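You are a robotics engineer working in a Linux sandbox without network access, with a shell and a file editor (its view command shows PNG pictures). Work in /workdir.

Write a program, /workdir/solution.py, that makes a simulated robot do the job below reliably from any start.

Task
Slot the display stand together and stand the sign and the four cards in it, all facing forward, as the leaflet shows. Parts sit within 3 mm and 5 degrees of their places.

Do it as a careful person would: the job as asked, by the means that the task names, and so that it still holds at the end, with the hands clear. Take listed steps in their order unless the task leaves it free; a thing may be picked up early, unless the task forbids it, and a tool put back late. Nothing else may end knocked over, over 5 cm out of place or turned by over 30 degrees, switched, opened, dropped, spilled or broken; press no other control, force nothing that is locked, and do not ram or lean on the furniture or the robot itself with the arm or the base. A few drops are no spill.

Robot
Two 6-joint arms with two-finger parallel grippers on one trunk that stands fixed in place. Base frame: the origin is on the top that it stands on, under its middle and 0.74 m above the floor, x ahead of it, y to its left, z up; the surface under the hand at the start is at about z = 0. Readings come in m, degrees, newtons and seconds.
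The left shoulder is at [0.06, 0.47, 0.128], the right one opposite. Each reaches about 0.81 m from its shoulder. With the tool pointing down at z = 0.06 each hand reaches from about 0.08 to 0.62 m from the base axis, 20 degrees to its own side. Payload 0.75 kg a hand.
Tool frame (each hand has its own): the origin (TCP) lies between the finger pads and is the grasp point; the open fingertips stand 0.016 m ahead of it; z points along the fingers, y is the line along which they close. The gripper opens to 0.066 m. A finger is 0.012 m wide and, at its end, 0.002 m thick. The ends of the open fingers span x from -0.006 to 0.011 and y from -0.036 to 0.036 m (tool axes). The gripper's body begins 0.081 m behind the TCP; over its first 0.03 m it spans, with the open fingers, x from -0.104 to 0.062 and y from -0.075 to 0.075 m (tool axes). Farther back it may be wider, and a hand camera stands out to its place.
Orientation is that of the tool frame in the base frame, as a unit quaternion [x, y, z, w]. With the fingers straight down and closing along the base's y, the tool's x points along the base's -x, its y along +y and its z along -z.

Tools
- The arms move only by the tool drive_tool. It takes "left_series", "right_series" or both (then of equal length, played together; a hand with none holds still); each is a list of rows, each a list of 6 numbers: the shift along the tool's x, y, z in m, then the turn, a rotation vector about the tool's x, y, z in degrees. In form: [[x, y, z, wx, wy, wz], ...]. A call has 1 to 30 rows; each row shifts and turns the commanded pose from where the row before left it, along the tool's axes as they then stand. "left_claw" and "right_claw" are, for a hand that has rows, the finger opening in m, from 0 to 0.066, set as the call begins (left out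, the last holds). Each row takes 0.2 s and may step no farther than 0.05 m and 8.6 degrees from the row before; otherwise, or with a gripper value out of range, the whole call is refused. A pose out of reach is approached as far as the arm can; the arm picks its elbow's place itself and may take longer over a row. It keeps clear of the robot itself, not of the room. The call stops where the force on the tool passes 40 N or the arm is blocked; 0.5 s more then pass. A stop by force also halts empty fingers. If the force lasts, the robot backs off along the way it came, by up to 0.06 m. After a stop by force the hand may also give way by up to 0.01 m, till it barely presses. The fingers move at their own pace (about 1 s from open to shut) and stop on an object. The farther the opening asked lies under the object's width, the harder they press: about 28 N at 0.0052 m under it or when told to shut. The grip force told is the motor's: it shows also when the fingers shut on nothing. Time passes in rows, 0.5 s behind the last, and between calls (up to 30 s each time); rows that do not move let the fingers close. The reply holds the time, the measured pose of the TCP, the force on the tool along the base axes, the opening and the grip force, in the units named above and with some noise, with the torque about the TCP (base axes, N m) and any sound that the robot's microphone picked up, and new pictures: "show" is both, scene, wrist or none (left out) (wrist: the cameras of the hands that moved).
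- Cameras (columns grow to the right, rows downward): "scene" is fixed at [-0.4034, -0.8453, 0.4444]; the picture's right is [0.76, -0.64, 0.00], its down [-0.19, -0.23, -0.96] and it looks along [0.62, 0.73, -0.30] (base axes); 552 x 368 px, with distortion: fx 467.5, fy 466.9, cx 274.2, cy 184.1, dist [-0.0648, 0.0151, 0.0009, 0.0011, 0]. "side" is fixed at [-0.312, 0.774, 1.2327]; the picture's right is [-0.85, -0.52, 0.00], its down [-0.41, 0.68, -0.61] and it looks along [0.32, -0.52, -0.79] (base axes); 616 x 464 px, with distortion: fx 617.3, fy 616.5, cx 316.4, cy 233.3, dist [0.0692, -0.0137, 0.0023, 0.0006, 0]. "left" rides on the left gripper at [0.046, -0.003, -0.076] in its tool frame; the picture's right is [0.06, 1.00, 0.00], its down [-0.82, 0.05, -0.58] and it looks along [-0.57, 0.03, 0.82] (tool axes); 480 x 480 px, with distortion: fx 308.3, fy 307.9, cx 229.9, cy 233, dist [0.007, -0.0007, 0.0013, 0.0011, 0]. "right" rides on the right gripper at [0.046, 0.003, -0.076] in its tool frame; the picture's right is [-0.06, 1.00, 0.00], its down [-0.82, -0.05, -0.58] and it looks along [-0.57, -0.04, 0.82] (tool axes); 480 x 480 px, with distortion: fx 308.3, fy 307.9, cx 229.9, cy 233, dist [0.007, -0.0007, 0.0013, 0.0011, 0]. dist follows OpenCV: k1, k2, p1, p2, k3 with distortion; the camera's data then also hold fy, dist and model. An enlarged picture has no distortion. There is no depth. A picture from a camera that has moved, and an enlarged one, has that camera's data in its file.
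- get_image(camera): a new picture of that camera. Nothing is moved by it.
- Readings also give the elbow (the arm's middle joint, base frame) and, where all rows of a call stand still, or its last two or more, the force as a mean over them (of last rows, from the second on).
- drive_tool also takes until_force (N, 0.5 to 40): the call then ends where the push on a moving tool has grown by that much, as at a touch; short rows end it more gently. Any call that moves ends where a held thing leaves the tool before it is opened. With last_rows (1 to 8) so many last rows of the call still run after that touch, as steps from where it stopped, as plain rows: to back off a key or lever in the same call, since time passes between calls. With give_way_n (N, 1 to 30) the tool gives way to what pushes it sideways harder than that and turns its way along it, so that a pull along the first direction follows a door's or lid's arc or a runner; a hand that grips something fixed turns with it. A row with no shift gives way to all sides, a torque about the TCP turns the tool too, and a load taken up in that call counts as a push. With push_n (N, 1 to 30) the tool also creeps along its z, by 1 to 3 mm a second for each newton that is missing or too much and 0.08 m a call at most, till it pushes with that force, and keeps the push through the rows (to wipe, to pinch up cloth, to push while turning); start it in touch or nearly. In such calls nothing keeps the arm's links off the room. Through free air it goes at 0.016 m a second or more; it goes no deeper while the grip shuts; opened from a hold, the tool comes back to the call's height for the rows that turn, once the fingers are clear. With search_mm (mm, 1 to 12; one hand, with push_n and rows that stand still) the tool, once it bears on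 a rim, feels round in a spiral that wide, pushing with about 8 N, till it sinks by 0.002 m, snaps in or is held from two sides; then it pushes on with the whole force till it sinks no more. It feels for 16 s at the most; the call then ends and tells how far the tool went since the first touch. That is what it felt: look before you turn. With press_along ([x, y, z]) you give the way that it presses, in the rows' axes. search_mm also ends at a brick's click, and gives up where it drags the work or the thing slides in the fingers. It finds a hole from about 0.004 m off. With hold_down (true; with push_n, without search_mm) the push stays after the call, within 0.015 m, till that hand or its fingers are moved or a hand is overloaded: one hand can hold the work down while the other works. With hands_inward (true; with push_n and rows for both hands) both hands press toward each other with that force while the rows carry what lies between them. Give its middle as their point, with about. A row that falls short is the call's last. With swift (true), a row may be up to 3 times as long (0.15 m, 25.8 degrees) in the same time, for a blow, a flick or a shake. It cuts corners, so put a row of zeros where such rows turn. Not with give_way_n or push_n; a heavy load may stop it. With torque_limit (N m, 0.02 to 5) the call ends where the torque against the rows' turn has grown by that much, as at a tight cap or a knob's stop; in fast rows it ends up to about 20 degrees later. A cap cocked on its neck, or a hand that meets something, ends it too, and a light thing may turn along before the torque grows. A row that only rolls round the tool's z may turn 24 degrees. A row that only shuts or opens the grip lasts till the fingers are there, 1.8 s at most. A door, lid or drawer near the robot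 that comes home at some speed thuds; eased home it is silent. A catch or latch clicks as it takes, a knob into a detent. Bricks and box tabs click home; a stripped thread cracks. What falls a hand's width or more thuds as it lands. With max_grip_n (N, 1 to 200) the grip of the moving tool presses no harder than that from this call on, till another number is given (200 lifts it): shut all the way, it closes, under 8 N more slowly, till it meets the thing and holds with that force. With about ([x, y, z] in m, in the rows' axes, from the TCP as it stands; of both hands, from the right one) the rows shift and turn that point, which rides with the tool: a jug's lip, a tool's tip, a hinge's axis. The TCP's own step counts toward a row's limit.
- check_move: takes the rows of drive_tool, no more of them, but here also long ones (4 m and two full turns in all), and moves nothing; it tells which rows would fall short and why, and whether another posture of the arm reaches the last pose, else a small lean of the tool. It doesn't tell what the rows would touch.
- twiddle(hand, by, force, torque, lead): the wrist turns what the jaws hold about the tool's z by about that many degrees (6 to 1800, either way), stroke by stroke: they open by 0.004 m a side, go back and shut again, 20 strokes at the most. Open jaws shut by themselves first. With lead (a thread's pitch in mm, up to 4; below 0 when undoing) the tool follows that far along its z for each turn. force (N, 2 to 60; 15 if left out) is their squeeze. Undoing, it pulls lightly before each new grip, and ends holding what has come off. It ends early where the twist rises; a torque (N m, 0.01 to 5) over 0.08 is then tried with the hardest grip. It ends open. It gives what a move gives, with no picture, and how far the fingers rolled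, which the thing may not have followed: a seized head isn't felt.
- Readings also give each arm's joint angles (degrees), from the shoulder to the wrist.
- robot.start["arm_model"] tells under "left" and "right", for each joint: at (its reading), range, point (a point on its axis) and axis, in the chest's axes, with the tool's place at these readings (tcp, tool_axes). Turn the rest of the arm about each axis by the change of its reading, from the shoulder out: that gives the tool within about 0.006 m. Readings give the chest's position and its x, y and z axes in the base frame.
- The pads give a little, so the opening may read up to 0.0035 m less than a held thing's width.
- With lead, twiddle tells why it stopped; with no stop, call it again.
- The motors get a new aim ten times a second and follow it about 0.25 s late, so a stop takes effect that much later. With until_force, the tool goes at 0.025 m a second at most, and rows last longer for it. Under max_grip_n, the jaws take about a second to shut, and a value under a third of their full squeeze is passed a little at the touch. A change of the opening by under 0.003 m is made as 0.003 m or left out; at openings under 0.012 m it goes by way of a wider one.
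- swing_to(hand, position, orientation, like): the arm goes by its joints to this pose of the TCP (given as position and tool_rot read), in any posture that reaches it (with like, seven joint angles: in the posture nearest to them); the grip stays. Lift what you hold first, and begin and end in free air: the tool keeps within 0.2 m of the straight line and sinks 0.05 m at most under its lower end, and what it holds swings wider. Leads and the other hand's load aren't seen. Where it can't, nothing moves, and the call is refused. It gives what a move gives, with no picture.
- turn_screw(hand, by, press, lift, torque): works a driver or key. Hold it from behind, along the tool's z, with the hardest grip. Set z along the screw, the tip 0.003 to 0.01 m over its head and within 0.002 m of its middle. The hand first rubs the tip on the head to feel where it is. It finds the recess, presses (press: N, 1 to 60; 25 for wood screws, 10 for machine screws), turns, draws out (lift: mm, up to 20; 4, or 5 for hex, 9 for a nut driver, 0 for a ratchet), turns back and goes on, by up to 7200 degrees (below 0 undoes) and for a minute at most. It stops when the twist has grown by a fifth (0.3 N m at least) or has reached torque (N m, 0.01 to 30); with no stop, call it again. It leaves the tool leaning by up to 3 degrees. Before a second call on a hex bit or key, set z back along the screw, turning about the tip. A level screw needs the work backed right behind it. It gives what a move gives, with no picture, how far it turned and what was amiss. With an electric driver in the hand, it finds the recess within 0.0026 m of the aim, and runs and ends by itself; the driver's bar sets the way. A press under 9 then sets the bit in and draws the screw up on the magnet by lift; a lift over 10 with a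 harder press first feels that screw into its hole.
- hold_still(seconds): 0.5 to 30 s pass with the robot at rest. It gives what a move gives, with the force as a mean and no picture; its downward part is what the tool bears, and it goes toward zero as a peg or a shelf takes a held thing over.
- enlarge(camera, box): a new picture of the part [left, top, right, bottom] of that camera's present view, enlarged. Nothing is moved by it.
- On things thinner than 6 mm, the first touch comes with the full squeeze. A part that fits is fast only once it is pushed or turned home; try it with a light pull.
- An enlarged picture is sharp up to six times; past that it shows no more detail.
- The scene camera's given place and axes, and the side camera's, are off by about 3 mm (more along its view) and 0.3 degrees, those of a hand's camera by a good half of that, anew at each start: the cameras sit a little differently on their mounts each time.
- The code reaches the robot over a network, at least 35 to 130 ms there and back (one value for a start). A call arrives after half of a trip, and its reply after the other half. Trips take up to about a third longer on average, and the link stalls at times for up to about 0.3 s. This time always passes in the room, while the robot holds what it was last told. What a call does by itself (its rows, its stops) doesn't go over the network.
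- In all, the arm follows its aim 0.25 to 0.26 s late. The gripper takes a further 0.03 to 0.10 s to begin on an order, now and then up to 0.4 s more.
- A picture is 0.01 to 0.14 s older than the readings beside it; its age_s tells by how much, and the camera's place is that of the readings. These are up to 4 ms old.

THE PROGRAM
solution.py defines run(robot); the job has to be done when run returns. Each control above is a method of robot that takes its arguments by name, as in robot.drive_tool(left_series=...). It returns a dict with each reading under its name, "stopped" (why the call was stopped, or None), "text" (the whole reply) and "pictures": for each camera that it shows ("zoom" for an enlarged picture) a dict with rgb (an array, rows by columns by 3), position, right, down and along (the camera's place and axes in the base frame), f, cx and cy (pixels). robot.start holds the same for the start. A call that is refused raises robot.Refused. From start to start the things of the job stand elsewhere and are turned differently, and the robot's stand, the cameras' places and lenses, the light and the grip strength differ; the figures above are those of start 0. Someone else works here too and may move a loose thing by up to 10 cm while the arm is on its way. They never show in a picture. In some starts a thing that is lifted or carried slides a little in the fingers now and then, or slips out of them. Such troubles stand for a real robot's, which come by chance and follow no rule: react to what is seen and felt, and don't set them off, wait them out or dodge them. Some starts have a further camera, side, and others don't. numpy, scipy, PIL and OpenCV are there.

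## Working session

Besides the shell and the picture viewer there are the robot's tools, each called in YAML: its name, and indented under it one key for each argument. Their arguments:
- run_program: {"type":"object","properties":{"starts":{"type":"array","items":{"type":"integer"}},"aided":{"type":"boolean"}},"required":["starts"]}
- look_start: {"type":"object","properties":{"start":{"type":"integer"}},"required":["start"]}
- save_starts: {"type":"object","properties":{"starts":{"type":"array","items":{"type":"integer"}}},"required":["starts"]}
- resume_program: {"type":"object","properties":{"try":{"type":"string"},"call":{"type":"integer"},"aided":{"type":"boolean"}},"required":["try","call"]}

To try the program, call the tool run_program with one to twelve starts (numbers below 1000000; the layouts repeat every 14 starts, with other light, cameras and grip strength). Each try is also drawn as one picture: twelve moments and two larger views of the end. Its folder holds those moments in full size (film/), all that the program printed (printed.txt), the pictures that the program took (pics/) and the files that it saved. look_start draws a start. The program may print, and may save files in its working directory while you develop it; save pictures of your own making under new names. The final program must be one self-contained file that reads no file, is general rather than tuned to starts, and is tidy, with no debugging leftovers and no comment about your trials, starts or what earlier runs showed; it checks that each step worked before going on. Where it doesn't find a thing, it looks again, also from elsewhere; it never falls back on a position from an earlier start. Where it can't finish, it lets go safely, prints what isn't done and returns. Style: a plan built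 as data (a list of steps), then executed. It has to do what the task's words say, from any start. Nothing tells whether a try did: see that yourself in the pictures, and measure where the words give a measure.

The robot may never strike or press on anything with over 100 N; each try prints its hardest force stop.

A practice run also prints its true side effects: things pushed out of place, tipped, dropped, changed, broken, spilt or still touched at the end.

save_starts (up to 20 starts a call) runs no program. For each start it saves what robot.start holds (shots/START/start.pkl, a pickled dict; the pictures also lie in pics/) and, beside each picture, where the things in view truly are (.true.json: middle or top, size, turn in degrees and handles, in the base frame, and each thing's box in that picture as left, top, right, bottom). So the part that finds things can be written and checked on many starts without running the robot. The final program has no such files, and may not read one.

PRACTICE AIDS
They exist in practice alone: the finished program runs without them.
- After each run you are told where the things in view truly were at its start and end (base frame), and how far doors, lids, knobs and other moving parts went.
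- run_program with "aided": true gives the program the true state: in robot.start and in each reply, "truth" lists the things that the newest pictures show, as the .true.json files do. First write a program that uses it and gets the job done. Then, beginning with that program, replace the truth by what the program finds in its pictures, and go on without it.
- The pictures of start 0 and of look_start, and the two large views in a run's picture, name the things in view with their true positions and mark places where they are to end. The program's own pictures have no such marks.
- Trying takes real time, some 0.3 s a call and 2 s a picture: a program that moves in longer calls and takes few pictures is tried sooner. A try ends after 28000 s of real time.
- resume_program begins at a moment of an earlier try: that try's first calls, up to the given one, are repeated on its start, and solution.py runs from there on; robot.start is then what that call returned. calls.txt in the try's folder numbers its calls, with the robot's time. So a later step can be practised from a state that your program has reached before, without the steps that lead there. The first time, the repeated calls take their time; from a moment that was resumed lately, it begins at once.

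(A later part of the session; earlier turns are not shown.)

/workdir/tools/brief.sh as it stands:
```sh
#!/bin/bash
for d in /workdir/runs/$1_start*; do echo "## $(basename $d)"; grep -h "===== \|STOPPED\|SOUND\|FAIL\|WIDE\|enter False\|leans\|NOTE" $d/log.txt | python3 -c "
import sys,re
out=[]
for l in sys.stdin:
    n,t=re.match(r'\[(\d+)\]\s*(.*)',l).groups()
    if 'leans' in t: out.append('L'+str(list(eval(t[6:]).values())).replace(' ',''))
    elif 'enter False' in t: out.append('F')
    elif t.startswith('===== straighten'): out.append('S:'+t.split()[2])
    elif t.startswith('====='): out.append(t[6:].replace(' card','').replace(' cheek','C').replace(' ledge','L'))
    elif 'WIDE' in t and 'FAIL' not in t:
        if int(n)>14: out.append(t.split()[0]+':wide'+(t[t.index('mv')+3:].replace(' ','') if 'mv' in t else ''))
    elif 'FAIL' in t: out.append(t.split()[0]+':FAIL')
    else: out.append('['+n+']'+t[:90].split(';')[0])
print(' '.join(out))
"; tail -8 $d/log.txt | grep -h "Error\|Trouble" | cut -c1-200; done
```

run_program:
  starts: [139,153,167,181,195,209,142,143,144,145,146,147]

```text
start 139: the program ran to its end; ended at 651 s after 417 calls; force stops 0; side effects: none; picture: runs/038_start139/film.png
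truly, at the start (base frame, m): oak plinth middle [0.197, 0.001, 0.01], turned -83.0 degrees; stepped cheek middle [0.198, 0.288, 0.054], turned -90.0 degrees; stepped cheek middle [0.198, 0.218, 0.054], turned -90.0 degrees; slotted ledge middle [-0.014, 0.259, 0.019], turned -89.0 degrees; slotted ledge middle [0.042, 0.254, 0.019], turned -92.0 degrees; slotted ledge middle [0.098, 0.25, 0.019], turned -89.0 degrees; green stall card middle [0.088, -0.299, 0.061], turned -88.0 degrees; pink stall card middle [0.015, -0.195, 0.061], turned -88.0 degrees; purple stall card middle [0.018, -0.301, 0.061], turned -88.0 degrees; yellow stall card middle [0.085, -0.193, 0.061], turned -88.0 degrees; stall sign middle [0.16, -0.244, 0.069], turned -88.0 degrees; display stand leaflet middle [0.505, 0.13, 0.133], turned -91.0 degrees; green t-shirt middle [0.304, -0.292, 0.023], its own corners (two of the hem, then the upper outer ends) [[0.215, -0.312, 0.002], [0.285, -0.371, 0.015], [0.359, -0.38, 0.011], [0.269, -0.191, 0.001]], the middle of its top edge [0.411, -0.325, 0.014], 24% lying open; lantern post middle [0.305, -0.517, 0.065], turned -90.0 degrees; lantern post middle [0.25, -0.517, 0.065], turned -90.0 degrees; stand parts board middle [0.118, 0.254, 0.01], turned -90.0 degrees
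truly, at the end (base frame, m): oak plinth middle [0.197, 0.001, 0.01], turned -83.0 degrees; stepped cheek middle [0.19, 0.061, 0.054], turned -83.0 degrees; stepped cheek middle [0.205, -0.058, 0.054], turned -83.0 degrees; slotted ledge middle [0.241, 0.007, 0.098], turned -83.0 degrees; slotted ledge middle [0.198, 0.002, 0.068], turned -83.0 degrees; slotted ledge middle [0.154, -0.003, 0.038], turned -83.0 degrees; green stall card middle [0.149, 0.038, 0.09], turned -83.0 degrees; pink stall card middle [0.158, -0.044, 0.09], turned -83.0 degrees; purple stall card middle [0.193, 0.043, 0.12], turned -83.0 degrees; yellow stall card middle [0.202, -0.038, 0.12], turned -83.0 degrees; stall sign middle [0.243, 0.006, 0.158], turned -83.0 degrees; stall card rack middle [0.088, -0.247, 0.01], turned -88.0 degrees; stand parts board middle [0.118, 0.254, 0.01], turned -90.0 degrees; green t-shirt middle [0.304, -0.292, 0.023], its own corners (two of the hem, then the upper outer ends) [[0.215, -0.312, 0.002], [0.285, -0.371, 0.015], [0.359, -0.38, 0.011], [0.269, -0.191, 0.001]], the middle of its top edge [0.411, -0.325, 0.014], 24% lying open; lantern post middle [0.25, -0.517, 0.065], turned -90.0 degrees; crescent type block middle [0.249, 0.429, 0.02], turned -86.0 degrees
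The stand is together, with the sign and the four cards in it.

start 153: the program ran to its end; ended at 591 s after 390 calls; force stops 0; side effects: none; picture: runs/038_start153/film.png
truly, at the start (base frame, m): oak plinth middle [0.197, 0.001, 0.01], turned -83.0 degrees; stepped cheek middle [0.198, 0.288, 0.054], turned -90.0 degrees; stepped cheek middle [0.198, 0.218, 0.054], turned -90.0 degrees; slotted ledge middle [-0.014, 0.259, 0.019], turned -89.0 degrees; slotted ledge middle [0.042, 0.254, 0.019], turned -92.0 degrees; slotted ledge middle [0.098, 0.25, 0.019], turned -89.0 degrees; green stall card middle [0.088, -0.299, 0.061], turned -88.0 degrees; pink stall card middle [0.015, -0.195, 0.061], turned -88.0 degrees; purple stall card middle [0.018, -0.301, 0.061], turned -88.0 degrees; yellow stall card middle [0.085, -0.193, 0.061], turned -88.0 degrees; stall sign middle [0.16, -0.244, 0.069], turned -88.0 degrees; lantern post middle [0.305, -0.517, 0.065], turned -90.0 degrees; green t-shirt middle [0.304, -0.292, 0.023], its own corners (two of the hem, then the upper outer ends) [[0.215, -0.312, 0.002], [0.285, -0.371, 0.015], [0.359, -0.38, 0.011], [0.269, -0.191, 0.001]], the middle of its top edge [0.411, -0.325, 0.014], 24% lying open; lantern post middle [0.25, -0.517, 0.065], turned -90.0 degrees; display stand leaflet middle [0.505, 0.13, 0.133], turned -91.0 degrees; purple lantern panel middle [0.356, -0.545, 0.057], turned -90.0 degrees
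truly, at the end (base frame, m): oak plinth middle [0.197, 0.001, 0.01], turned -83.0 degrees; stepped cheek middle [0.19, 0.061, 0.054], turned -83.0 degrees; stepped cheek middle [0.205, -0.058, 0.054], turned -83.0 degrees; slotted ledge middle [0.241, 0.007, 0.098], turned -83.0 degrees; slotted ledge middle [0.197, 0.002, 0.068], turned -83.0 degrees; slotted ledge middle [0.154, -0.003, 0.038], turned -83.0 degrees; green stall card middle [0.149, 0.038, 0.09], turned -83.0 degrees; pink stall card middle [0.159, -0.044, 0.09], turned -83.0 degrees; purple stall card middle [0.192, 0.043, 0.12], turned -83.0 degrees; yellow stall card middle [0.202, -0.039, 0.12], turned -83.0 degrees; stall sign middle [0.24, 0.006, 0.158], turned -83.0 degrees; stall card rack middle [0.089, -0.246, 0.01], turned -88.0 degrees; stand parts board middle [0.118, 0.254, 0.01], turned -90.0 degrees; green t-shirt middle [0.304, -0.292, 0.023], its own corners (two of the hem, then the upper outer ends) [[0.215, -0.312, 0.002], [0.285, -0.371, 0.015], [0.359, -0.38, 0.011], [0.269, -0.191, 0.001]], the middle of its top edge [0.411, -0.325, 0.014], 24% lying open; lantern post middle [0.25, -0.517, 0.065], turned -90.0 degrees; crescent type block middle [0.249, 0.429, 0.02], turned -86.0 degrees
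The stand is together, with the sign and the four cards in it.

start 167: the program ran to its end; ended at 680 s after 419 calls; force stops 0; side effects: none; picture: runs/038_start167/film.png
truly, at the start (base frame, m): oak plinth middle [0.197, 0.001, 0.01], turned -83.0 degrees; stepped cheek middle [0.198, 0.288, 0.054], turned -90.0 degrees; stepped cheek middle [0.198, 0.218, 0.054], turned -90.0 degrees; slotted ledge middle [-0.014, 0.259, 0.019], turned -89.0 degrees; slotted ledge middle [0.042, 0.254, 0.019], turned -92.0 degrees; slotted ledge middle [0.098, 0.25, 0.019], turned -89.0 degrees; green stall card middle [0.088, -0.299, 0.061], turned -88.0 degrees; pink stall card middle [0.015, -0.195, 0.061], turned -88.0 degrees; purple stall card middle [0.018, -0.301, 0.061], turned -88.0 degrees; yellow stall card middle [0.085, -0.193, 0.061], turned -88.0 degrees; stall sign middle [0.16, -0.244, 0.069], turned -88.0 degrees; display stand leaflet middle [0.505, 0.13, 0.133], turned -91.0 degrees; green t-shirt middle [0.304, -0.292, 0.023], its own corners (two of the hem, then the upper outer ends) [[0.215, -0.312, 0.002], [0.285, -0.371, 0.015], [0.359, -0.38, 0.011], [0.269, -0.191, 0.001]], the middle of its top edge [0.411, -0.325, 0.014], 24% lying open; lantern post middle [0.305, -0.517, 0.065], turned -90.0 degrees; lantern post middle [0.25, -0.517, 0.065], turned -90.0 degrees; purple lantern panel middle [0.356, -0.545, 0.057], turned -90.0 degrees
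truly, at the end (base frame, m): oak plinth middle [0.197, 0.002, 0.01], turned -83.0 degrees; stepped cheek middle [0.19, 0.061, 0.054], turned -83.0 degrees; stepped cheek middle [0.205, -0.058, 0.054], turned -83.0 degrees; slotted ledge middle [0.241, 0.007, 0.098], turned -83.0 degrees; slotted ledge middle [0.198, 0.002, 0.068], turned -83.0 degrees; slotted ledge middle [0.154, -0.003, 0.038], turned -83.0 degrees; green stall card middle [0.15, 0.037, 0.09], turned -83.0 degrees; pink stall card middle [0.16, -0.044, 0.09], turned -83.0 degrees; purple stall card middle [0.193, 0.043, 0.12], turned -83.0 degrees; yellow stall card middle [0.203, -0.039, 0.12], turned -83.0 degrees; stall sign middle [0.241, 0.007, 0.158], turned -83.0 degrees; stall card rack middle [0.088, -0.247, 0.01], turned -88.0 degrees; stand parts board middle [0.118, 0.254, 0.01], turned -90.0 degrees; green t-shirt middle [0.304, -0.292, 0.023], its own corners (two of the hem, then the upper outer ends) [[0.215, -0.312, 0.002], [0.285, -0.371, 0.015], [0.359, -0.38, 0.011], [0.269, -0.191, 0.001]], the middle of its top edge [0.411, -0.325, 0.014], 24% lying open; lantern post middle [0.25, -0.517, 0.065], turned -90.0 degrees; crescent type block middle [0.249, 0.429, 0.02], turned -86.0 degrees
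front ledge, attempt 1: the front ledge is not where it was
front ledge, attempt 2: stopped in row 4 (left hand): the held thing left the tool; the commanded pose is now the measured one
The stand is together, with the sign and the four cards in it.

start 181: the program ran to its end; ended at 605 s after 414 calls; force stops 0; side effects: none; picture: runs/038_start181/film.png
truly, at the start (base frame, m): oak plinth middle [0.197, 0.001, 0.01], turned -83.0 degrees; stepped cheek middle [0.198, 0.288, 0.054], turned -90.0 degrees; stepped cheek middle [0.198, 0.218, 0.054], turned -90.0 degrees; slotted ledge middle [-0.014, 0.259, 0.019], turned -89.0 degrees; slotted ledge middle [0.042, 0.254, 0.019], turned -92.0 degrees; slotted ledge middle [0.098, 0.25, 0.019], turned -89.0 degrees; green stall card middle [0.088, -0.299, 0.061], turned -88.0 degrees; pink stall card middle [0.015, -0.195, 0.061], turned -88.0 degrees; purple stall card middle [0.018, -0.301, 0.061], turned -88.0 degrees; yellow stall card middle [0.085, -0.193, 0.061], turned -88.0 degrees; stall sign middle [0.16, -0.244, 0.069], turned -88.0 degrees; purple lantern panel middle [0.424, -0.545, 0.057], turned -90.0 degrees; green lantern panel middle [0.458, -0.545, 0.057], turned -90.0 degrees; green lantern panel middle [0.39, -0.545, 0.057], turned -90.0 degrees; lantern post middle [0.305, -0.517, 0.065], turned -90.0 degrees; purple lantern panel middle [0.356, -0.545, 0.057], turned -90.0 degrees
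truly, at the end (base frame, m): oak plinth middle [0.197, 0.001, 0.01], turned -83.0 degrees; stepped cheek middle [0.19, 0.061, 0.054], turned -83.0 degrees; stepped cheek middle [0.204, -0.058, 0.054], turned -83.0 degrees; slotted ledge middle [0.241, 0.007, 0.098], turned -83.0 degrees; slotted ledge middle [0.198, 0.001, 0.068], turned -83.0 degrees; slotted ledge middle [0.154, -0.003, 0.038], turned -83.0 degrees; green stall card middle [0.148, 0.037, 0.09], turned -83.0 degrees; pink stall card middle [0.16, -0.044, 0.09], turned -83.0 degrees; purple stall card middle [0.192, 0.043, 0.12], turned -83.0 degrees; yellow stall card middle [0.203, -0.04, 0.12], turned -84.0 degrees; stall sign middle [0.241, 0.007, 0.158], turned -83.0 degrees; stall card rack middle [0.087, -0.246, 0.01], turned -88.0 degrees; stand parts board middle [0.118, 0.253, 0.01], turned -90.0 degrees; green t-shirt middle [0.304, -0.292, 0.023], its own corners (two of the hem, then the upper outer ends) [[0.215, -0.312, 0.002], [0.285, -0.371, 0.015], [0.359, -0.38, 0.011], [0.269, -0.191, 0.001]], the middle of its top edge [0.411, -0.325, 0.014], 24% lying open; lantern post middle [0.25, -0.517, 0.065], turned -90.0 degrees; crescent type block middle [0.249, 0.429, 0.02], turned -86.0 degrees
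The stand is together, with the sign and the four cards in it.

start 195: the program ran to its end; ended at 699 s after 487 calls; force stops 0; side effects: none; picture: runs/038_start195/film.png
truly, at the start (base frame, m): oak plinth middle [0.197, 0.001, 0.01], turned -83.0 degrees; stepped cheek middle [0.198, 0.288, 0.054], turned -90.0 degrees; stepped cheek middle [0.198, 0.218, 0.054], turned -90.0 degrees; slotted ledge middle [-0.014, 0.259, 0.019], turned -89.0 degrees; slotted ledge middle [0.042, 0.254, 0.019], turned -92.0 degrees; slotted ledge middle [0.098, 0.25, 0.019], turned -89.0 degrees; green stall card middle [0.088, -0.299, 0.061], turned -88.0 degrees; pink stall card middle [0.015, -0.195, 0.061], turned -88.0 degrees; purple stall card middle [0.018, -0.301, 0.061], turned -88.0 degrees; yellow stall card middle [0.085, -0.193, 0.061], turned -88.0 degrees; stall sign middle [0.16, -0.244, 0.069], turned -88.0 degrees; display stand leaflet middle [0.505, 0.13, 0.133], turned -91.0 degrees; green t-shirt middle [0.304, -0.292, 0.023], its own corners (two of the hem, then the upper outer ends) [[0.215, -0.312, 0.002], [0.285, -0.371, 0.015], [0.359, -0.38, 0.011], [0.269, -0.191, 0.001]], the middle of its top edge [0.411, -0.325, 0.014], 24% lying open; lantern post middle [0.305, -0.517, 0.065], turned -90.0 degrees; lantern post middle [0.25, -0.517, 0.065], turned -90.0 degrees; purple lantern panel middle [0.356, -0.545, 0.057], turned -90.0 degrees
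truly, at the end (base frame, m): oak plinth middle [0.197, 0.001, 0.01], turned -83.0 degrees; stepped cheek middle [0.191, 0.061, 0.054], turned -83.0 degrees; stepped cheek middle [0.205, -0.058, 0.054], turned -83.0 degrees; slotted ledge middle [0.242, 0.006, 0.098], turned -83.0 degrees; slotted ledge middle [0.198, 0.002, 0.068], turned -83.0 degrees; slotted ledge middle [0.155, -0.004, 0.038], turned -83.0 degrees; green stall card middle [0.149, 0.037, 0.09], turned -83.0 degrees; pink stall card middle [0.16, -0.044, 0.09], turned -83.0 degrees; purple stall card middle [0.193, 0.043, 0.12], turned -83.0 degrees; yellow stall card middle [0.203, -0.039, 0.12], turned -83.0 degrees; stall sign middle [0.243, 0.006, 0.158], turned -83.0 degrees; stall card rack middle [0.089, -0.246, 0.01], turned -88.0 degrees; stand parts board middle [0.118, 0.254, 0.01], turned -90.0 degrees; green t-shirt middle [0.304, -0.292, 0.023], its own corners (two of the hem, then the upper outer ends) [[0.215, -0.312, 0.002], [0.285, -0.371, 0.015], [0.359, -0.38, 0.011], [0.269, -0.191, 0.001]], the middle of its top edge [0.411, -0.325, 0.014], 24% lying open; lantern post middle [0.25, -0.517, 0.065], turned -90.0 degrees; crescent type block middle [0.249, 0.429, 0.02], turned -86.0 degrees
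sign, attempt 1: the sign does not go in
The stand is together, with the sign and the four cards in it.

start 209: the program ran to its end; ended at 556 s after 391 calls; force stops 0; side effects: none; picture: runs/038_start209/film.png
truly, at the start (base frame, m): oak plinth middle [0.197, 0.001, 0.01], turned -83.0 degrees; stepped cheek middle [0.198, 0.288, 0.054], turned -90.0 degrees; stepped cheek middle [0.198, 0.218, 0.054], turned -90.0 degrees; slotted ledge middle [-0.014, 0.259, 0.019], turned -89.0 degrees; slotted ledge middle [0.042, 0.254, 0.019], turned -92.0 degrees; slotted ledge middle [0.098, 0.25, 0.019], turned -89.0 degrees; green stall card middle [0.088, -0.299, 0.061], turned -88.0 degrees; pink stall card middle [0.015, -0.195, 0.061], turned -88.0 degrees; purple stall card middle [0.018, -0.301, 0.061], turned -88.0 degrees; yellow stall card middle [0.085, -0.193, 0.061], turned -88.0 degrees; stall sign middle [0.16, -0.244, 0.069], turned -88.0 degrees; green t-shirt middle [0.304, -0.292, 0.023], its own corners (two of the hem, then the upper outer ends) [[0.215, -0.312, 0.002], [0.285, -0.371, 0.015], [0.359, -0.38, 0.011], [0.269, -0.191, 0.001]], the middle of its top edge [0.411, -0.325, 0.014], 24% lying open; display stand leaflet middle [0.505, 0.13, 0.133], turned -91.0 degrees; lantern post middle [0.305, -0.517, 0.065], turned -90.0 degrees; lantern post middle [0.25, -0.517, 0.065], turned -90.0 degrees; green lantern panel middle [0.39, -0.545, 0.057], turned -90.0 degrees
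truly, at the end (base frame, m): oak plinth middle [0.198, 0.0, 0.01], turned -83.0 degrees; stepped cheek middle [0.191, 0.06, 0.054], turned -83.0 degrees; stepped cheek middle [0.206, -0.059, 0.054], turned -83.0 degrees; slotted ledge middle [0.242, 0.006, 0.098], turned -83.0 degrees; slotted ledge middle [0.198, 0.0, 0.068], turned -83.0 degrees; slotted ledge middle [0.155, -0.005, 0.038], turned -83.0 degrees; green stall card middle [0.15, 0.037, 0.09], turned -83.0 degrees; pink stall card middle [0.16, -0.045, 0.09], turned -83.0 degrees; purple stall card middle [0.194, 0.042, 0.12], turned -83.0 degrees; yellow stall card middle [0.204, -0.041, 0.12], turned -83.0 degrees; stall sign middle [0.242, 0.006, 0.158], turned -83.0 degrees; stall card rack middle [0.089, -0.246, 0.01], turned -88.0 degrees; stand parts board middle [0.118, 0.254, 0.01], turned -90.0 degrees; green t-shirt middle [0.304, -0.292, 0.023], its own corners (two of the hem, then the upper outer ends) [[0.215, -0.312, 0.002], [0.285, -0.371, 0.015], [0.359, -0.38, 0.011], [0.269, -0.191, 0.001]], the middle of its top edge [0.411, -0.325, 0.014], 24% lying open; lantern post middle [0.25, -0.517, 0.065], turned -90.0 degrees; crescent type block middle [0.249, 0.429, 0.02], turned -86.0 degrees
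The stand is together, with the sign and the four cards in it.

start 142: the program ran to its end; ended at 569 s after 389 calls; force stops 0; side effects: none; picture: runs/038_start142/film.png
truly, at the start (base frame, m): oak plinth middle [0.14, 0.015, 0.01], turned -96.0 degrees; stepped cheek middle [0.211, 0.293, 0.054], turned -86.0 degrees; stepped cheek middle [0.216, 0.223, 0.054], turned -86.0 degrees; slotted ledge middle [0.002, 0.248, 0.019], turned -85.0 degrees; slotted ledge middle [0.058, 0.247, 0.019], turned -88.0 degrees; slotted ledge middle [0.114, 0.247, 0.019], turned -84.0 degrees; green stall card middle [0.07, -0.305, 0.061], turned -92.0 degrees; pink stall card middle [0.004, -0.197, 0.061], turned -92.0 degrees; purple stall card middle [0.0, -0.303, 0.061], turned -92.0 degrees; yellow stall card middle [0.074, -0.199, 0.061], turned -92.0 degrees; stall sign middle [0.146, -0.255, 0.069], turned -92.0 degrees; letter i type block middle [0.377, 0.495, 0.02], turned -98.0 degrees; letter b type block middle [0.377, 0.429, 0.02], turned -96.0 degrees; brass wedge middle [0.441, 0.495, 0.018], turned -95.0 degrees; letter m type block middle [0.313, 0.495, 0.02], turned -87.0 degrees; lantern post middle [0.305, -0.517, 0.065], turned -90.0 degrees
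truly, at the end (base frame, m): oak plinth middle [0.14, 0.015, 0.01], turned -96.0 degrees; stepped cheek middle [0.146, 0.075, 0.054], turned -96.0 degrees; stepped cheek middle [0.134, -0.045, 0.054], turned -96.0 degrees; slotted ledge middle [0.184, 0.011, 0.098], turned -96.0 degrees; slotted ledge middle [0.14, 0.015, 0.068], turned -96.0 degrees; slotted ledge middle [0.096, 0.02, 0.038], turned -96.0 degrees; green stall card middle [0.1, 0.061, 0.09], turned -96.0 degrees; pink stall card middle [0.091, -0.021, 0.09], turned -96.0 degrees; purple stall card middle [0.143, 0.057, 0.12], turned -96.0 degrees; yellow stall card middle [0.135, -0.025, 0.12], turned -96.0 degrees; stall sign middle [0.184, 0.01, 0.158], turned -96.0 degrees; stall card rack middle [0.073, -0.253, 0.01], turned -92.0 degrees; stand parts board middle [0.134, 0.253, 0.01], turned -86.0 degrees; green t-shirt middle [0.304, -0.292, 0.023], its own corners (two of the hem, then the upper outer ends) [[0.215, -0.312, 0.002], [0.285, -0.371, 0.015], [0.359, -0.38, 0.011], [0.269, -0.191, 0.001]], the middle of its top edge [0.411, -0.325, 0.014], 24% lying open; crescent type block middle [0.249, 0.429, 0.02], turned -86.0 degrees; lantern post middle [0.25, -0.517, 0.065], turned -90.0 degrees
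The stand is together, with the sign and the four cards in it.

start 143: the program ran to its end; ended at 690 s after 466 calls; force stops 0; side effects: none; picture: runs/038_start143/film.png
truly, at the start (base frame, m): oak plinth middle [0.179, 0.002, 0.01], turned -87.0 degrees; stepped cheek middle [0.191, 0.281, 0.054], turned -86.0 degrees; stepped cheek middle [0.196, 0.211, 0.054], turned -86.0 degrees; slotted ledge middle [-0.018, 0.236, 0.019], turned -85.0 degrees; slotted ledge middle [0.038, 0.236, 0.019], turned -88.0 degrees; slotted ledge middle [0.094, 0.235, 0.019], turned -85.0 degrees; green stall card middle [0.072, -0.312, 0.061], turned -93.0 degrees; pink stall card middle [0.007, -0.202, 0.061], turned -93.0 degrees; purple stall card middle [0.002, -0.308, 0.061], turned -93.0 degrees; yellow stall card middle [0.077, -0.206, 0.061], turned -93.0 degrees; stall sign middle [0.148, -0.262, 0.069], turned -93.0 degrees; green t-shirt middle [0.304, -0.292, 0.023], its own corners (two of the hem, then the upper outer ends) [[0.215, -0.312, 0.002], [0.285, -0.371, 0.015], [0.359, -0.38, 0.011], [0.269, -0.191, 0.001]], the middle of its top edge [0.411, -0.325, 0.014], 24% lying open; lantern post middle [0.305, -0.517, 0.065], turned -90.0 degrees; lantern post middle [0.25, -0.517, 0.065], turned -90.0 degrees; display stand leaflet middle [0.548, 0.059, 0.133], turned -90.0 degrees; purple lantern panel middle [0.356, -0.545, 0.057], turned -90.0 degrees
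truly, at the end (base frame, m): oak plinth middle [0.179, 0.002, 0.01], turned -87.0 degrees; stepped cheek middle [0.176, 0.062, 0.054], turned -87.0 degrees; stepped cheek middle [0.183, -0.058, 0.054], turned -87.0 degrees; slotted ledge middle [0.223, 0.005, 0.098], turned -87.0 degrees; slotted ledge middle [0.18, 0.002, 0.068], turned -87.0 degrees; slotted ledge middle [0.135, 0.0, 0.038], turned -87.0 degrees; green stall card middle [0.134, 0.042, 0.09], turned -87.0 degrees; pink stall card middle [0.137, -0.041, 0.09], turned -87.0 degrees; purple stall card middle [0.178, 0.043, 0.12], turned -87.0 degrees; yellow stall card middle [0.182, -0.039, 0.12], turned -87.0 degrees; stall sign middle [0.222, 0.005, 0.158], turned -87.0 degrees; stall card rack middle [0.077, -0.26, 0.01], turned -92.0 degrees; stand parts board middle [0.114, 0.241, 0.01], turned -86.0 degrees; green t-shirt middle [0.304, -0.292, 0.023], its own corners (two of the hem, then the upper outer ends) [[0.215, -0.312, 0.002], [0.285, -0.371, 0.015], [0.359, -0.38, 0.011], [0.269, -0.191, 0.001]], the middle of its top edge [0.411, -0.325, 0.014], 24% lying open; lantern post middle [0.25, -0.517, 0.065], turned -90.0 degrees; crescent type block middle [0.249, 0.429, 0.02], turned -86.0 degrees
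The stand is together, with the sign and the four cards in it.

start 144: the program ran to its end; ended at 641 s after 423 calls; force stops 0; side effects: none; picture: runs/038_start144/film.png
truly, at the start (base frame, m): oak plinth middle [0.164, -0.014, 0.01], turned -82.0 degrees; stepped cheek middle [0.191, 0.269, 0.054], turned -89.0 degrees; stepped cheek middle [0.192, 0.199, 0.054], turned -89.0 degrees; slotted ledge middle [-0.021, 0.235, 0.019], turned -88.0 degrees; slotted ledge middle [0.035, 0.232, 0.019], turned -91.0 degrees; slotted ledge middle [0.091, 0.229, 0.019], turned -88.0 degrees; green stall card middle [0.061, -0.304, 0.061], turned -94.0 degrees; pink stall card middle [-0.001, -0.193, 0.061], turned -94.0 degrees; purple stall card middle [-0.009, -0.299, 0.061], turned -94.0 degrees; yellow stall card middle [0.069, -0.198, 0.061], turned -94.0 degrees; stall sign middle [0.138, -0.257, 0.069], turned -94.0 degrees; display stand leaflet middle [0.508, 0.079, 0.133], turned -84.0 degrees; lantern post middle [0.305, -0.517, 0.065], turned -90.0 degrees; purple lantern panel middle [0.356, -0.545, 0.057], turned -90.0 degrees; green lantern panel middle [0.39, -0.545, 0.057], turned -90.0 degrees; lantern post middle [0.25, -0.517, 0.065], turned -90.0 degrees
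truly, at the end (base frame, m): oak plinth middle [0.164, -0.014, 0.01], turned -82.0 degrees; stepped cheek middle [0.156, 0.046, 0.054], turned -82.0 degrees; stepped cheek middle [0.171, -0.073, 0.054], turned -82.0 degrees; slotted ledge middle [0.207, -0.008, 0.098], turned -83.0 degrees; slotted ledge middle [0.163, -0.013, 0.068], turned -82.0 degrees; slotted ledge middle [0.12, -0.019, 0.038], turned -82.0 degrees; green stall card middle [0.115, 0.022, 0.09], turned -82.0 degrees; pink stall card middle [0.126, -0.06, 0.09], turned -83.0 degrees; purple stall card middle [0.158, 0.027, 0.12], turned -82.0 degrees; yellow stall card middle [0.169, -0.054, 0.12], turned -82.0 degrees; stall sign middle [0.208, -0.008, 0.158], turned -83.0 degrees; stall card rack middle [0.067, -0.251, 0.01], turned -94.0 degrees; stand parts board middle [0.111, 0.233, 0.01], turned -89.0 degrees; green t-shirt middle [0.304, -0.292, 0.023], its own corners (two of the hem, then the upper outer ends) [[0.215, -0.312, 0.002], [0.285, -0.371, 0.015], [0.359, -0.38, 0.011], [0.269, -0.191, 0.001]], the middle of its top edge [0.411, -0.325, 0.014], 24% lying open; lantern post middle [0.25, -0.517, 0.065], turned -90.0 degrees; lantern post middle [0.305, -0.517, 0.065], turned -90.0 degrees
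top ledge, attempt 1: stopped in row 5 (left hand): the held thing left the tool; the commanded pose is now the measured one
The stand is together, with the sign and the four cards in it.

start 145: the program ran to its end; ended at 749 s after 495 calls; force stops 0; side effects: none; picture: runs/038_start145/film.png
truly, at the start (base frame, m): oak plinth middle [0.174, -0.01, 0.01], turned -87.0 degrees; stepped cheek middle [0.212, 0.268, 0.054], turned -97.0 degrees; stepped cheek middle [0.204, 0.198, 0.054], turned -97.0 degrees; slotted ledge middle [-0.002, 0.262, 0.019], turned -96.0 degrees; slotted ledge middle [0.053, 0.251, 0.019], turned -99.0 degrees; slotted ledge middle [0.108, 0.241, 0.019], turned -95.0 degrees; green stall card middle [0.061, -0.31, 0.061], turned -93.0 degrees; pink stall card middle [-0.003, -0.2, 0.061], turned -93.0 degrees; purple stall card middle [-0.009, -0.306, 0.061], turned -93.0 degrees; yellow stall card middle [0.067, -0.204, 0.061], turned -93.0 degrees; stall sign middle [0.138, -0.261, 0.069], turned -93.0 degrees; letter i type block middle [0.377, 0.495, 0.02], turned -98.0 degrees; letter b type block middle [0.377, 0.429, 0.02], turned -96.0 degrees; brass wedge middle [0.441, 0.495, 0.018], turned -95.0 degrees; letter m type block middle [0.313, 0.495, 0.02], turned -87.0 degrees; letter a type block middle [0.313, 0.429, 0.02], turned -93.0 degrees
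truly, at the end (base frame, m): oak plinth middle [0.174, -0.01, 0.01], turned -87.0 degrees; stepped cheek middle [0.171, 0.05, 0.054], turned -87.0 degrees; stepped cheek middle [0.177, -0.07, 0.054], turned -87.0 degrees; slotted ledge middle [0.219, -0.007, 0.098], turned -87.0 degrees; slotted ledge middle [0.175, -0.009, 0.068], turned -87.0 degrees; slotted ledge middle [0.131, -0.012, 0.038], turned -87.0 degrees; green stall card middle [0.128, 0.029, 0.09], turned -87.0 degrees; pink stall card middle [0.133, -0.053, 0.09], turned -87.0 degrees; purple stall card middle [0.172, 0.032, 0.12], turned -87.0 degrees; yellow stall card middle [0.177, -0.05, 0.12], turned -87.0 degrees; stall sign middle [0.218, -0.007, 0.158], turned -87.0 degrees; stall card rack middle [0.066, -0.257, 0.01], turned -93.0 degrees; stand parts board middle [0.128, 0.242, 0.01], turned -97.0 degrees; green t-shirt middle [0.304, -0.292, 0.023], its own corners (two of the hem, then the upper outer ends) [[0.215, -0.312, 0.002], [0.285, -0.371, 0.015], [0.359, -0.38, 0.011], [0.269, -0.191, 0.001]], the middle of its top edge [0.411, -0.325, 0.014], 24% lying open; lantern post middle [0.25, -0.517, 0.065], turned -90.0 degrees; lantern post middle [0.305, -0.517, 0.065], turned -90.0 degrees
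front ledge, attempt 1: the front ledge is not where it was
The stand is together, with the sign and the four cards in it.

start 146: the program ran to its end; ended at 737 s after 461 calls; force stops 0; side effects: none; picture: runs/038_start146/film.png
truly, at the start (base frame, m): oak plinth middle [0.181, -0.008, 0.01], turned -95.0 degrees; stepped cheek middle [0.202, 0.289, 0.054], turned -83.0 degrees; stepped cheek middle [0.21, 0.219, 0.054], turned -83.0 degrees; slotted ledge middle [-0.005, 0.231, 0.019], turned -82.0 degrees; slotted ledge middle [0.051, 0.234, 0.019], turned -85.0 degrees; slotted ledge middle [0.107, 0.237, 0.019], turned -81.0 degrees; green stall card middle [0.08, -0.312, 0.061], turned -88.0 degrees; pink stall card middle [0.007, -0.208, 0.061], turned -88.0 degrees; purple stall card middle [0.011, -0.314, 0.061], turned -88.0 degrees; yellow stall card middle [0.077, -0.206, 0.061], turned -88.0 degrees; stall sign middle [0.152, -0.256, 0.069], turned -88.0 degrees; letter i type block middle [0.377, 0.495, 0.02], turned -98.0 degrees; letter b type block middle [0.377, 0.429, 0.02], turned -96.0 degrees; brass wedge middle [0.441, 0.495, 0.018], turned -95.0 degrees; letter m type block middle [0.313, 0.495, 0.02], turned -87.0 degrees; type board middle [0.345, 0.462, 0.004], turned -90.0 degrees
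truly, at the end (base frame, m): oak plinth middle [0.181, -0.007, 0.01], turned -95.0 degrees; stepped cheek middle [0.187, 0.053, 0.054], turned -95.0 degrees; stepped cheek middle [0.176, -0.067, 0.054], turned -95.0 degrees; slotted ledge middle [0.225, -0.011, 0.098], turned -96.0 degrees; slotted ledge middle [0.182, -0.007, 0.068], turned -95.0 degrees; slotted ledge middle [0.138, -0.003, 0.038], turned -95.0 degrees; green stall card middle [0.142, 0.039, 0.09], turned -96.0 degrees; pink stall card middle [0.134, -0.043, 0.09], turned -95.0 degrees; purple stall card middle [0.186, 0.034, 0.12], turned -95.0 degrees; yellow stall card middle [0.177, -0.047, 0.12], turned -95.0 degrees; stall sign middle [0.226, -0.012, 0.158], turned -96.0 degrees; stall card rack middle [0.08, -0.258, 0.01], turned -87.0 degrees; stand parts board middle [0.126, 0.244, 0.01], turned -83.0 degrees; green t-shirt middle [0.304, -0.292, 0.023], its own corners (two of the hem, then the upper outer ends) [[0.215, -0.312, 0.002], [0.285, -0.371, 0.015], [0.359, -0.38, 0.011], [0.269, -0.191, 0.001]], the middle of its top edge [0.411, -0.325, 0.014], 24% lying open; lantern post middle [0.25, -0.517, 0.065], turned -90.0 degrees; crescent type block middle [0.249, 0.429, 0.02], turned -86.0 degrees
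middle ledge, attempt 1: stopped in row 4 (left hand): the held thing left the tool; the commanded pose is now the measured one
The stand is together, with the sign and the four cards in it.

start 147: the program ran to its end; ended at 650 s after 411 calls; force stops 0; side effects: none; picture: runs/038_start147/film.png
truly, at the start (base frame, m): oak plinth middle [0.165, -0.013, 0.01], turned -89.0 degrees; stepped cheek middle [0.209, 0.27, 0.054], turned -94.0 degrees; stepped cheek middle [0.204, 0.2, 0.054], turned -94.0 degrees; slotted ledge middle [-0.005, 0.253, 0.019], turned -93.0 degrees; slotted ledge middle [0.051, 0.245, 0.019], turned -96.0 degrees; slotted ledge middle [0.107, 0.238, 0.019], turned -92.0 degrees; green stall card middle [0.081, -0.311, 0.061], turned -97.0 degrees; pink stall card middle [0.024, -0.198, 0.061], turned -97.0 degrees; purple stall card middle [0.011, -0.303, 0.061], turned -97.0 degrees; yellow stall card middle [0.094, -0.206, 0.061], turned -97.0 degrees; stall sign middle [0.16, -0.268, 0.069], turned -97.0 degrees; lantern post middle [0.305, -0.517, 0.065], turned -90.0 degrees; purple lantern panel middle [0.356, -0.545, 0.057], turned -90.0 degrees; green lantern panel middle [0.39, -0.545, 0.057], turned -90.0 degrees; purple lantern panel middle [0.424, -0.545, 0.057], turned -90.0 degrees; letter i type block middle [0.377, 0.495, 0.02], turned -98.0 degrees
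truly, at the end (base frame, m): oak plinth middle [0.165, -0.013, 0.01], turned -89.0 degrees; stepped cheek middle [0.165, 0.047, 0.054], turned -89.0 degrees; stepped cheek middle [0.167, -0.073, 0.054], turned -89.0 degrees; slotted ledge middle [0.21, -0.012, 0.098], turned -89.0 degrees; slotted ledge middle [0.166, -0.013, 0.068], turned -89.0 degrees; slotted ledge middle [0.122, -0.013, 0.038], turned -89.0 degrees; green stall card middle [0.122, 0.028, 0.09], turned -89.0 degrees; pink stall card middle [0.123, -0.054, 0.09], turned -89.0 degrees; purple stall card middle [0.165, 0.029, 0.12], turned -89.0 degrees; yellow stall card middle [0.167, -0.053, 0.12], turned -89.0 degrees; stall sign middle [0.21, -0.011, 0.158], turned -89.0 degrees; stall card rack middle [0.09, -0.26, 0.01], turned -97.0 degrees; stand parts board middle [0.127, 0.24, 0.01], turned -94.0 degrees; green t-shirt middle [0.304, -0.292, 0.023], its own corners (two of the hem, then the upper outer ends) [[0.215, -0.312, 0.002], [0.285, -0.371, 0.015], [0.359, -0.38, 0.011], [0.269, -0.191, 0.001]], the middle of its top edge [0.411, -0.325, 0.014], 24% lying open; lantern post middle [0.25, -0.517, 0.065], turned -90.0 degrees; lantern post middle [0.305, -0.517, 0.065], turned -90.0 degrees
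front ledge, attempt 1: the front ledge is not where it was
The stand is together, with the sign and the four cards in it.
```

```bash
cd /workdir && tools/brief.sh 038 | cut -c1-600; cat scratch/truth.py; python3 scratch/truth.py <<'EOF'
139 197 1 -83 190 61 205 -58 241 7 198 2 154 -3 149 38 158 -44 193 43 202 -38 243 6
153 197 1 -83 190 61 205 -58 241 7 197 2 154 -3 149 38 159 -44 192 43 202 -39 240 6
167 197 2 -83 190 61 205 -58 241 7 198 2 154 -3 150 37 160 -44 193 43 203 -39 241 7
181 197 1 -83 190 61 204 -58 241 7 198 1 154 -3 148 37 160 -44 192 43 203 -40 241 7
195 197 1 -83 191 61 205 -58 242 6 198 2 155 -4 149 37 160 -44 193 43 203 -39 243 6
209 198 0 -83 191 60 206 -59 242 6 198 0 155 -5 150 37 160 -45 194 42 204 -41 242 6
142 140 15 -96 146 75 134 -45 184 11 140 15 96 20 100 61 91 -21 143 57 135 -25 184 10
143 179 2 -87 176 62 183 -58 223 5 180 2 135 0 134 42 137 -41 178 43 182 -39 222 5
144 164 -14 -82 156 46 171 -73 207 -8 163 -13 120 -19 115 22 126 -60 158 27 169 -54 208 -8
145 174 -10 -87 171 50 177 -70 219 -7 175 -9 131 -12 128 29 133 -53 172 32 177 -50 218 -7
146 181 -7 -95 187 53 176 -67 225 -11 182 -7 138 -3 142 39 134 -43 186 34 177 -47 226 -12
147 165 -13 -89 165 47 167 -73 210 -12 166 -13 122 -13 122 28 123 -54 165 29 167 -53 210 -11
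EOF
```

```text
## 038_start139
rightC leftC look14:wide[1.7,-0.2,-14.4,-0.5,-2.7,0.1] frontL middleL topL sign look37:wide[-0.4,2.3,7.4,0.1,-0.1,0.1] look39:wide[0.1,2.9,0.5,1.9,0.0,-0.0] F purple look43:wide[-1.7,5.4,2.7,0.8,0.6,3.0] yellow look48:wide[-3.8,-0.6,2.0,0.3,-0.1,0.6] green pink look58:wide[-3.3,-0.5,2.8,0.3,-0.4,0.6] finish L[5.1,1.2,0.6,-0.4,-0.4] S:purple L[5.2,1.2,1.3,-0.4,-0.4] S:yellow L[5.3,1.2,0.6,-0.6,-0.5] S:sign L[-4.2,1.2,1.2,-0.7,-0.8] S:sign L[1.1,1.1,1.2,-0.7,-0.8] S:yellow L[1.2,1.2,0.6,-0.7,-0.8] S:purple L[1.0,1.1,0.6,-0.8,-0.9] [417]NOTE The stand is together, with the sign and the four cards
## 038_start142
rightC leftC frontL middleL topL sign purple yellow look49:wide[0.4,-0.2,-2.8,0.1,0.1,-0.1] green pink finish L[-5.4,-0.0,0.1,-5.1,2.9] S:sign look70:wide[-1.2,-0.7,0.0,-0.1,-0.5,-0.9] L[-0.0,0.1,0.1,-5.1,3.5] S:pink L[-0.3,0.0,0.1,-5.1,-0.1] S:green L[-0.3,0.1,0.0,0.2,-0.2] [389]NOTE The stand is together, with the sign and the four cards in it.
## 038_start143
rightC look9:wide[-0.4,0.8,-9.5,-0.2,-0.5,-0.1] leftC frontL middleL topL sign look36:wide[2.7,1.8,-0.4,0.2,0.3,-0.1] look39:wide[-0.2,3.8,0.1,2.6,0.2,-0.1] purple yellow green F pink look61:wide[-0.1,-2.0,0.2,-0.9,0.4,-0.1] finish L[0.3,0.2,0.7,-0.2,1.4] S:pink L[1.1,0.8,1.7,-3.6,-0.5] S:green L[1.0,0.8,1.6,-0.2,-0.7] S:yellow L[1.2,0.7,0.4,-0.4,-0.7] S:sign L[-0.6,1.2,0.4,-0.4,-0.8] S:purple L[-0.6,1.2,0.4,-0.4,-0.8] [466]NOTE The stand is together, with the sign and the four cards in it.
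## 038_start144
rightC leftC frontL middleL topL [141]STOPPED stopped in row 5 (left hand): the held thing left the tool [141]NOTE top ledge, attempt 1: stopped in row 5 (left hand): the held thing left the tool recover look33:wide[0.5,0.4,0.3,0.1,-0.2,0.0] sign look40:wide[-1.8,-0.2,-1.2,-0.1,0.3,0.4] look42:wide[-0.3,0.4,-4.0,-0.1,0.1,-0.0] purple F F yellow green pink finish L[-5.3,-4.7,0.3,0.0,0.2] S:sign L[-0.1,-5.1,0.2,-0.0,0.3] S:purple L[-0.1,-0.0,0.3,-0.1,0.2] [423]NOTE The stand is together, with the sign and the four cards in it.
## 038_start145
rightC leftC frontL look18:FAIL [77]NOTE front ledge, attempt 1: the front ledge is not where it was recover middleL topL sign look39:wide[2.8,-0.0,0.7,-0.1,0.2,0.1] purple yellow green pink F finish L[-5.0,5.5,1.0,4.7,2.3] S:sign L[2.5,5.9,0.7,4.9,2.6] S:pink L[2.7,6.1,0.8,5.1,-0.4] S:green L[2.8,6.1,0.8,-0.6,-0.5] S:purple L[3.0,0.4,0.8,-0.6,-0.6] S:sign L[-0.7,0.3,0.7,-0.6,-0.6] [495]NOTE The stand is together, with the sign and the four cards in it.
## 038_start146
rightC leftC frontL middleL [123]STOPPED stopped in row 4 (left hand): the held thing left the tool [123]NOTE middle ledge, attempt 1: stopped in row 4 (left hand): the held thing left the tool recover topL sign purple look45:wide[-1.5,2.8,1.0,0.2,-0.6,0.6] yellow look50:wide[-2.5,1.0,0.5,0.0,-0.4,0.8] look53:wide[0.3,-1.0,-5.3,-0.5,0.4,0.1] green pink look60:wide[-1.8,1.5,0.1,0.0,-0.1,3.2] finish L[1.2,0.2,1.7,0.0,2.6] S:pink L[2.4,0.3,1.7,0.0,-0.0] S:yellow L[1.7,0.4,-0.6,-0.0,-0.1] S:sign look91:wide[-0.4,-0.9,-0.6,0.0,-0.3,-0.1] L[-1.8,0.3,-0.7,-0.1,-0.2] S:sign L[0.2,0.4,-0.6,-0.0,-0.1] [
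## 038_start147
rightC leftC frontL look18:FAIL [79]NOTE front ledge, attempt 1: the front ledge is not where it was recover middleL topL sign purple yellow green pink finish L[-5.3,-0.3,0.5,-0.0,-0.1] S:sign L[1.5,0.1,0.4,-0.0,-0.0] S:sign L[0.0,-0.2,0.3,-0.1,-0.1] [411]NOTE The stand is together, with the sign and the four cards in it.
## 038_start153
rightC leftC frontL middleL topL sign purple F yellow green pink F look62:wide[-0.2,2.0,-0.9,1.5,0.0,-0.3] finish L[5.0,3.6,0.3,-0.1,-0.2] S:purple L[5.4,0.4,0.4,-0.1,-0.2] S:sign L[-0.6,0.5,0.3,-0.2,-0.3] [390]NOTE The stand is together, with the sign and the four cards in it.
## 038_start167
rightC leftC frontL look18:FAIL [76]NOTE front ledge, attempt 1: the front ledge is not where it was recover [92]STOPPED stopped in row 4 (left hand): the held thing left the tool [92]NOTE front ledge, attempt 2: stopped in row 4 (left hand): the held thing left the tool recover middleL topL look39:wide[-0.1,-0.6,-16.3,-0.7,-0.7,-0.3] sign look43:wide[1.0,-3.3,-0.6,-0.5,-0.0,0.4] purple look49:wide[2.4,0.1,5.6,0.6,-0.3,-0.3] yellow look53:wide[-4.2,0.9,1.7,0.4,-0.2,0.3] green F pink look65:wide[-2.8,2.1,2.4,0.5,-0.5,0.9] finish L[0.0,5.0,0.7,0.1,-0.2] S:purple L[-0.1,0.3,0.5,0.1,0.2] [419]NOTE
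## 038_start181
rightC leftC frontL middleL F topL look36:wide[0.0,-0.2,-0.1,-0.5,-0.2,-0.1] F sign look40:wide[1.5,-1.7,-1.2,-0.4,-0.1,0.6] purple look45:wide[-1.3,0.8,4.4,0.6,-0.9,0.4] yellow look50:wide[-4.2,0.6,0.8,0.2,-0.1,0.2] green pink look60:wide[-3.1,1.6,0.8,0.3,-0.4,1.0] finish L[3.8,0.3,0.7,-0.6,-3.8] S:pink L[4.2,0.5,0.6,-0.5,1.1] S:sign L[-0.1,0.4,0.7,-0.5,1.0] [414]NOTE The stand is together, with the sign and the four cards in it.
## 038_start195
rightC leftC frontL middleL look28:wide[0.1,0.2,0.0,0.7,0.0,-0.0] topL sign look36:wide[2.4,0.5,-0.2,-0.4,0.4,0.5] look37:wide[-1.3,2.8,6.3,0.6,0.1,0.0] look39:wide[0.0,1.2,0.2,1.1,0.2,-0.0] F look41:wide[1.1,1.2,0.7,1.1,-0.4,0.0] F look43:wide[0.9,0.6,-0.1,0.7,-0.3,-0.1] F look44:wide[-1.1,0.7,0.0,0.1,0.3,0.1] look45:wide[-0.4,1.2,0.6,0.8,0.3,0.0] F [266]NOTE sign, attempt 1: the sign does not go in recover FIND plinth look46:wide[0.4,-1.3,1.5,-0.2,-0.2,-0.0] purple yellow green pink finish L[1.0,-2.1,1.5,-0.1,-0.0] S:yellow L[1.0,-2.3,0.5,-0.2,-0.1] S:purple L[1.1,1.8,0.2,-0.3,-0.0] S:purple
## 038_start209
rightC leftC frontL middleL F topL sign look39:wide[-1.1,4.0,6.8,0.1,0.1,0.1] look41:wide[-0.2,-0.4,0.4,0.0,0.6,0.0] F look42:wide[0.2,0.3,-0.1,0.0,-0.6,-0.1] purple look45:wide[-0.9,5.7,3.4,0.8,-1.1,0.2] yellow green pink finish L[0.0,0.5,0.5,-0.2,-0.3] [391]NOTE The stand is together, with the sign and the four cards in it.
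import sys,numpy as np
np.set_printoptions(precision=1,suppress=True,linewidth=200,floatmode='fixed',sign=' ')
N=[(0,60),(0,-60),(44,0),(0,0),(-44,0),(-44,41),(-44,-41),(0,41),(0,-41),(44,0)]
for line in sys.stdin:
    v=[int(t) for t in line.split()]
    if not v: continue
    k,p,r=v[0],v[1:4],np.reshape(v[4:],(-1,2))
    a=np.radians(p[2]+90);R=np.array([[np.cos(a),-np.sin(a)],[np.sin(a),np.cos(a)]])
    d=np.linalg.norm((r-p[:2])@R-N,axis=1)
    print(k,d,'max %.1f'%d.max())
139 [ 0.5  0.9  0.7  1.4  1.5  1.8  1.1  1.6  1.7  2.4] max 2.4
153 [ 0.5  0.9  0.7  1.0  1.5  1.8  1.3  1.3  0.7  0.8] max 1.8
167 [ 0.6  0.8  0.5  1.0  0.8  1.7  1.7  1.0  1.0  0.5] max 1.7
181 [ 0.5  0.6  0.7  1.0  1.5  0.7  2.0  1.3  1.0  0.7] max 2.0
195 [ 1.4  0.9  1.4  1.4  1.7  0.9  2.0  1.6  1.2  2.4] max 2.4
209 [ 0.5  0.9  0.7  0.0  0.8  1.8  1.3  1.6  1.0  0.7] max 1.8
142 [ 0.4  0.4  0.6  0.0  0.5  0.8  1.0  1.8  1.1  0.5] max 1.8
143 [ 0.2  0.9  0.7  1.0  0.3  1.7  0.3  1.1  0.9  1.2] max 1.7
144 [ 0.7  1.4  0.6  1.4  1.2  1.5  0.7  0.5  0.9  0.4] max 1.5
145 [ 0.2  0.2  1.3  1.4  1.0  0.4  0.8  1.1  1.3  0.7] max 1.4
146 [ 0.8  0.3  0.2  1.0  0.8  1.8  1.1  1.4  0.9  1.6] max 1.8
147 [ 1.0  1.0  1.0  1.0  1.3  1.9  1.5  1.2  1.6  1.6] max 1.9
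```

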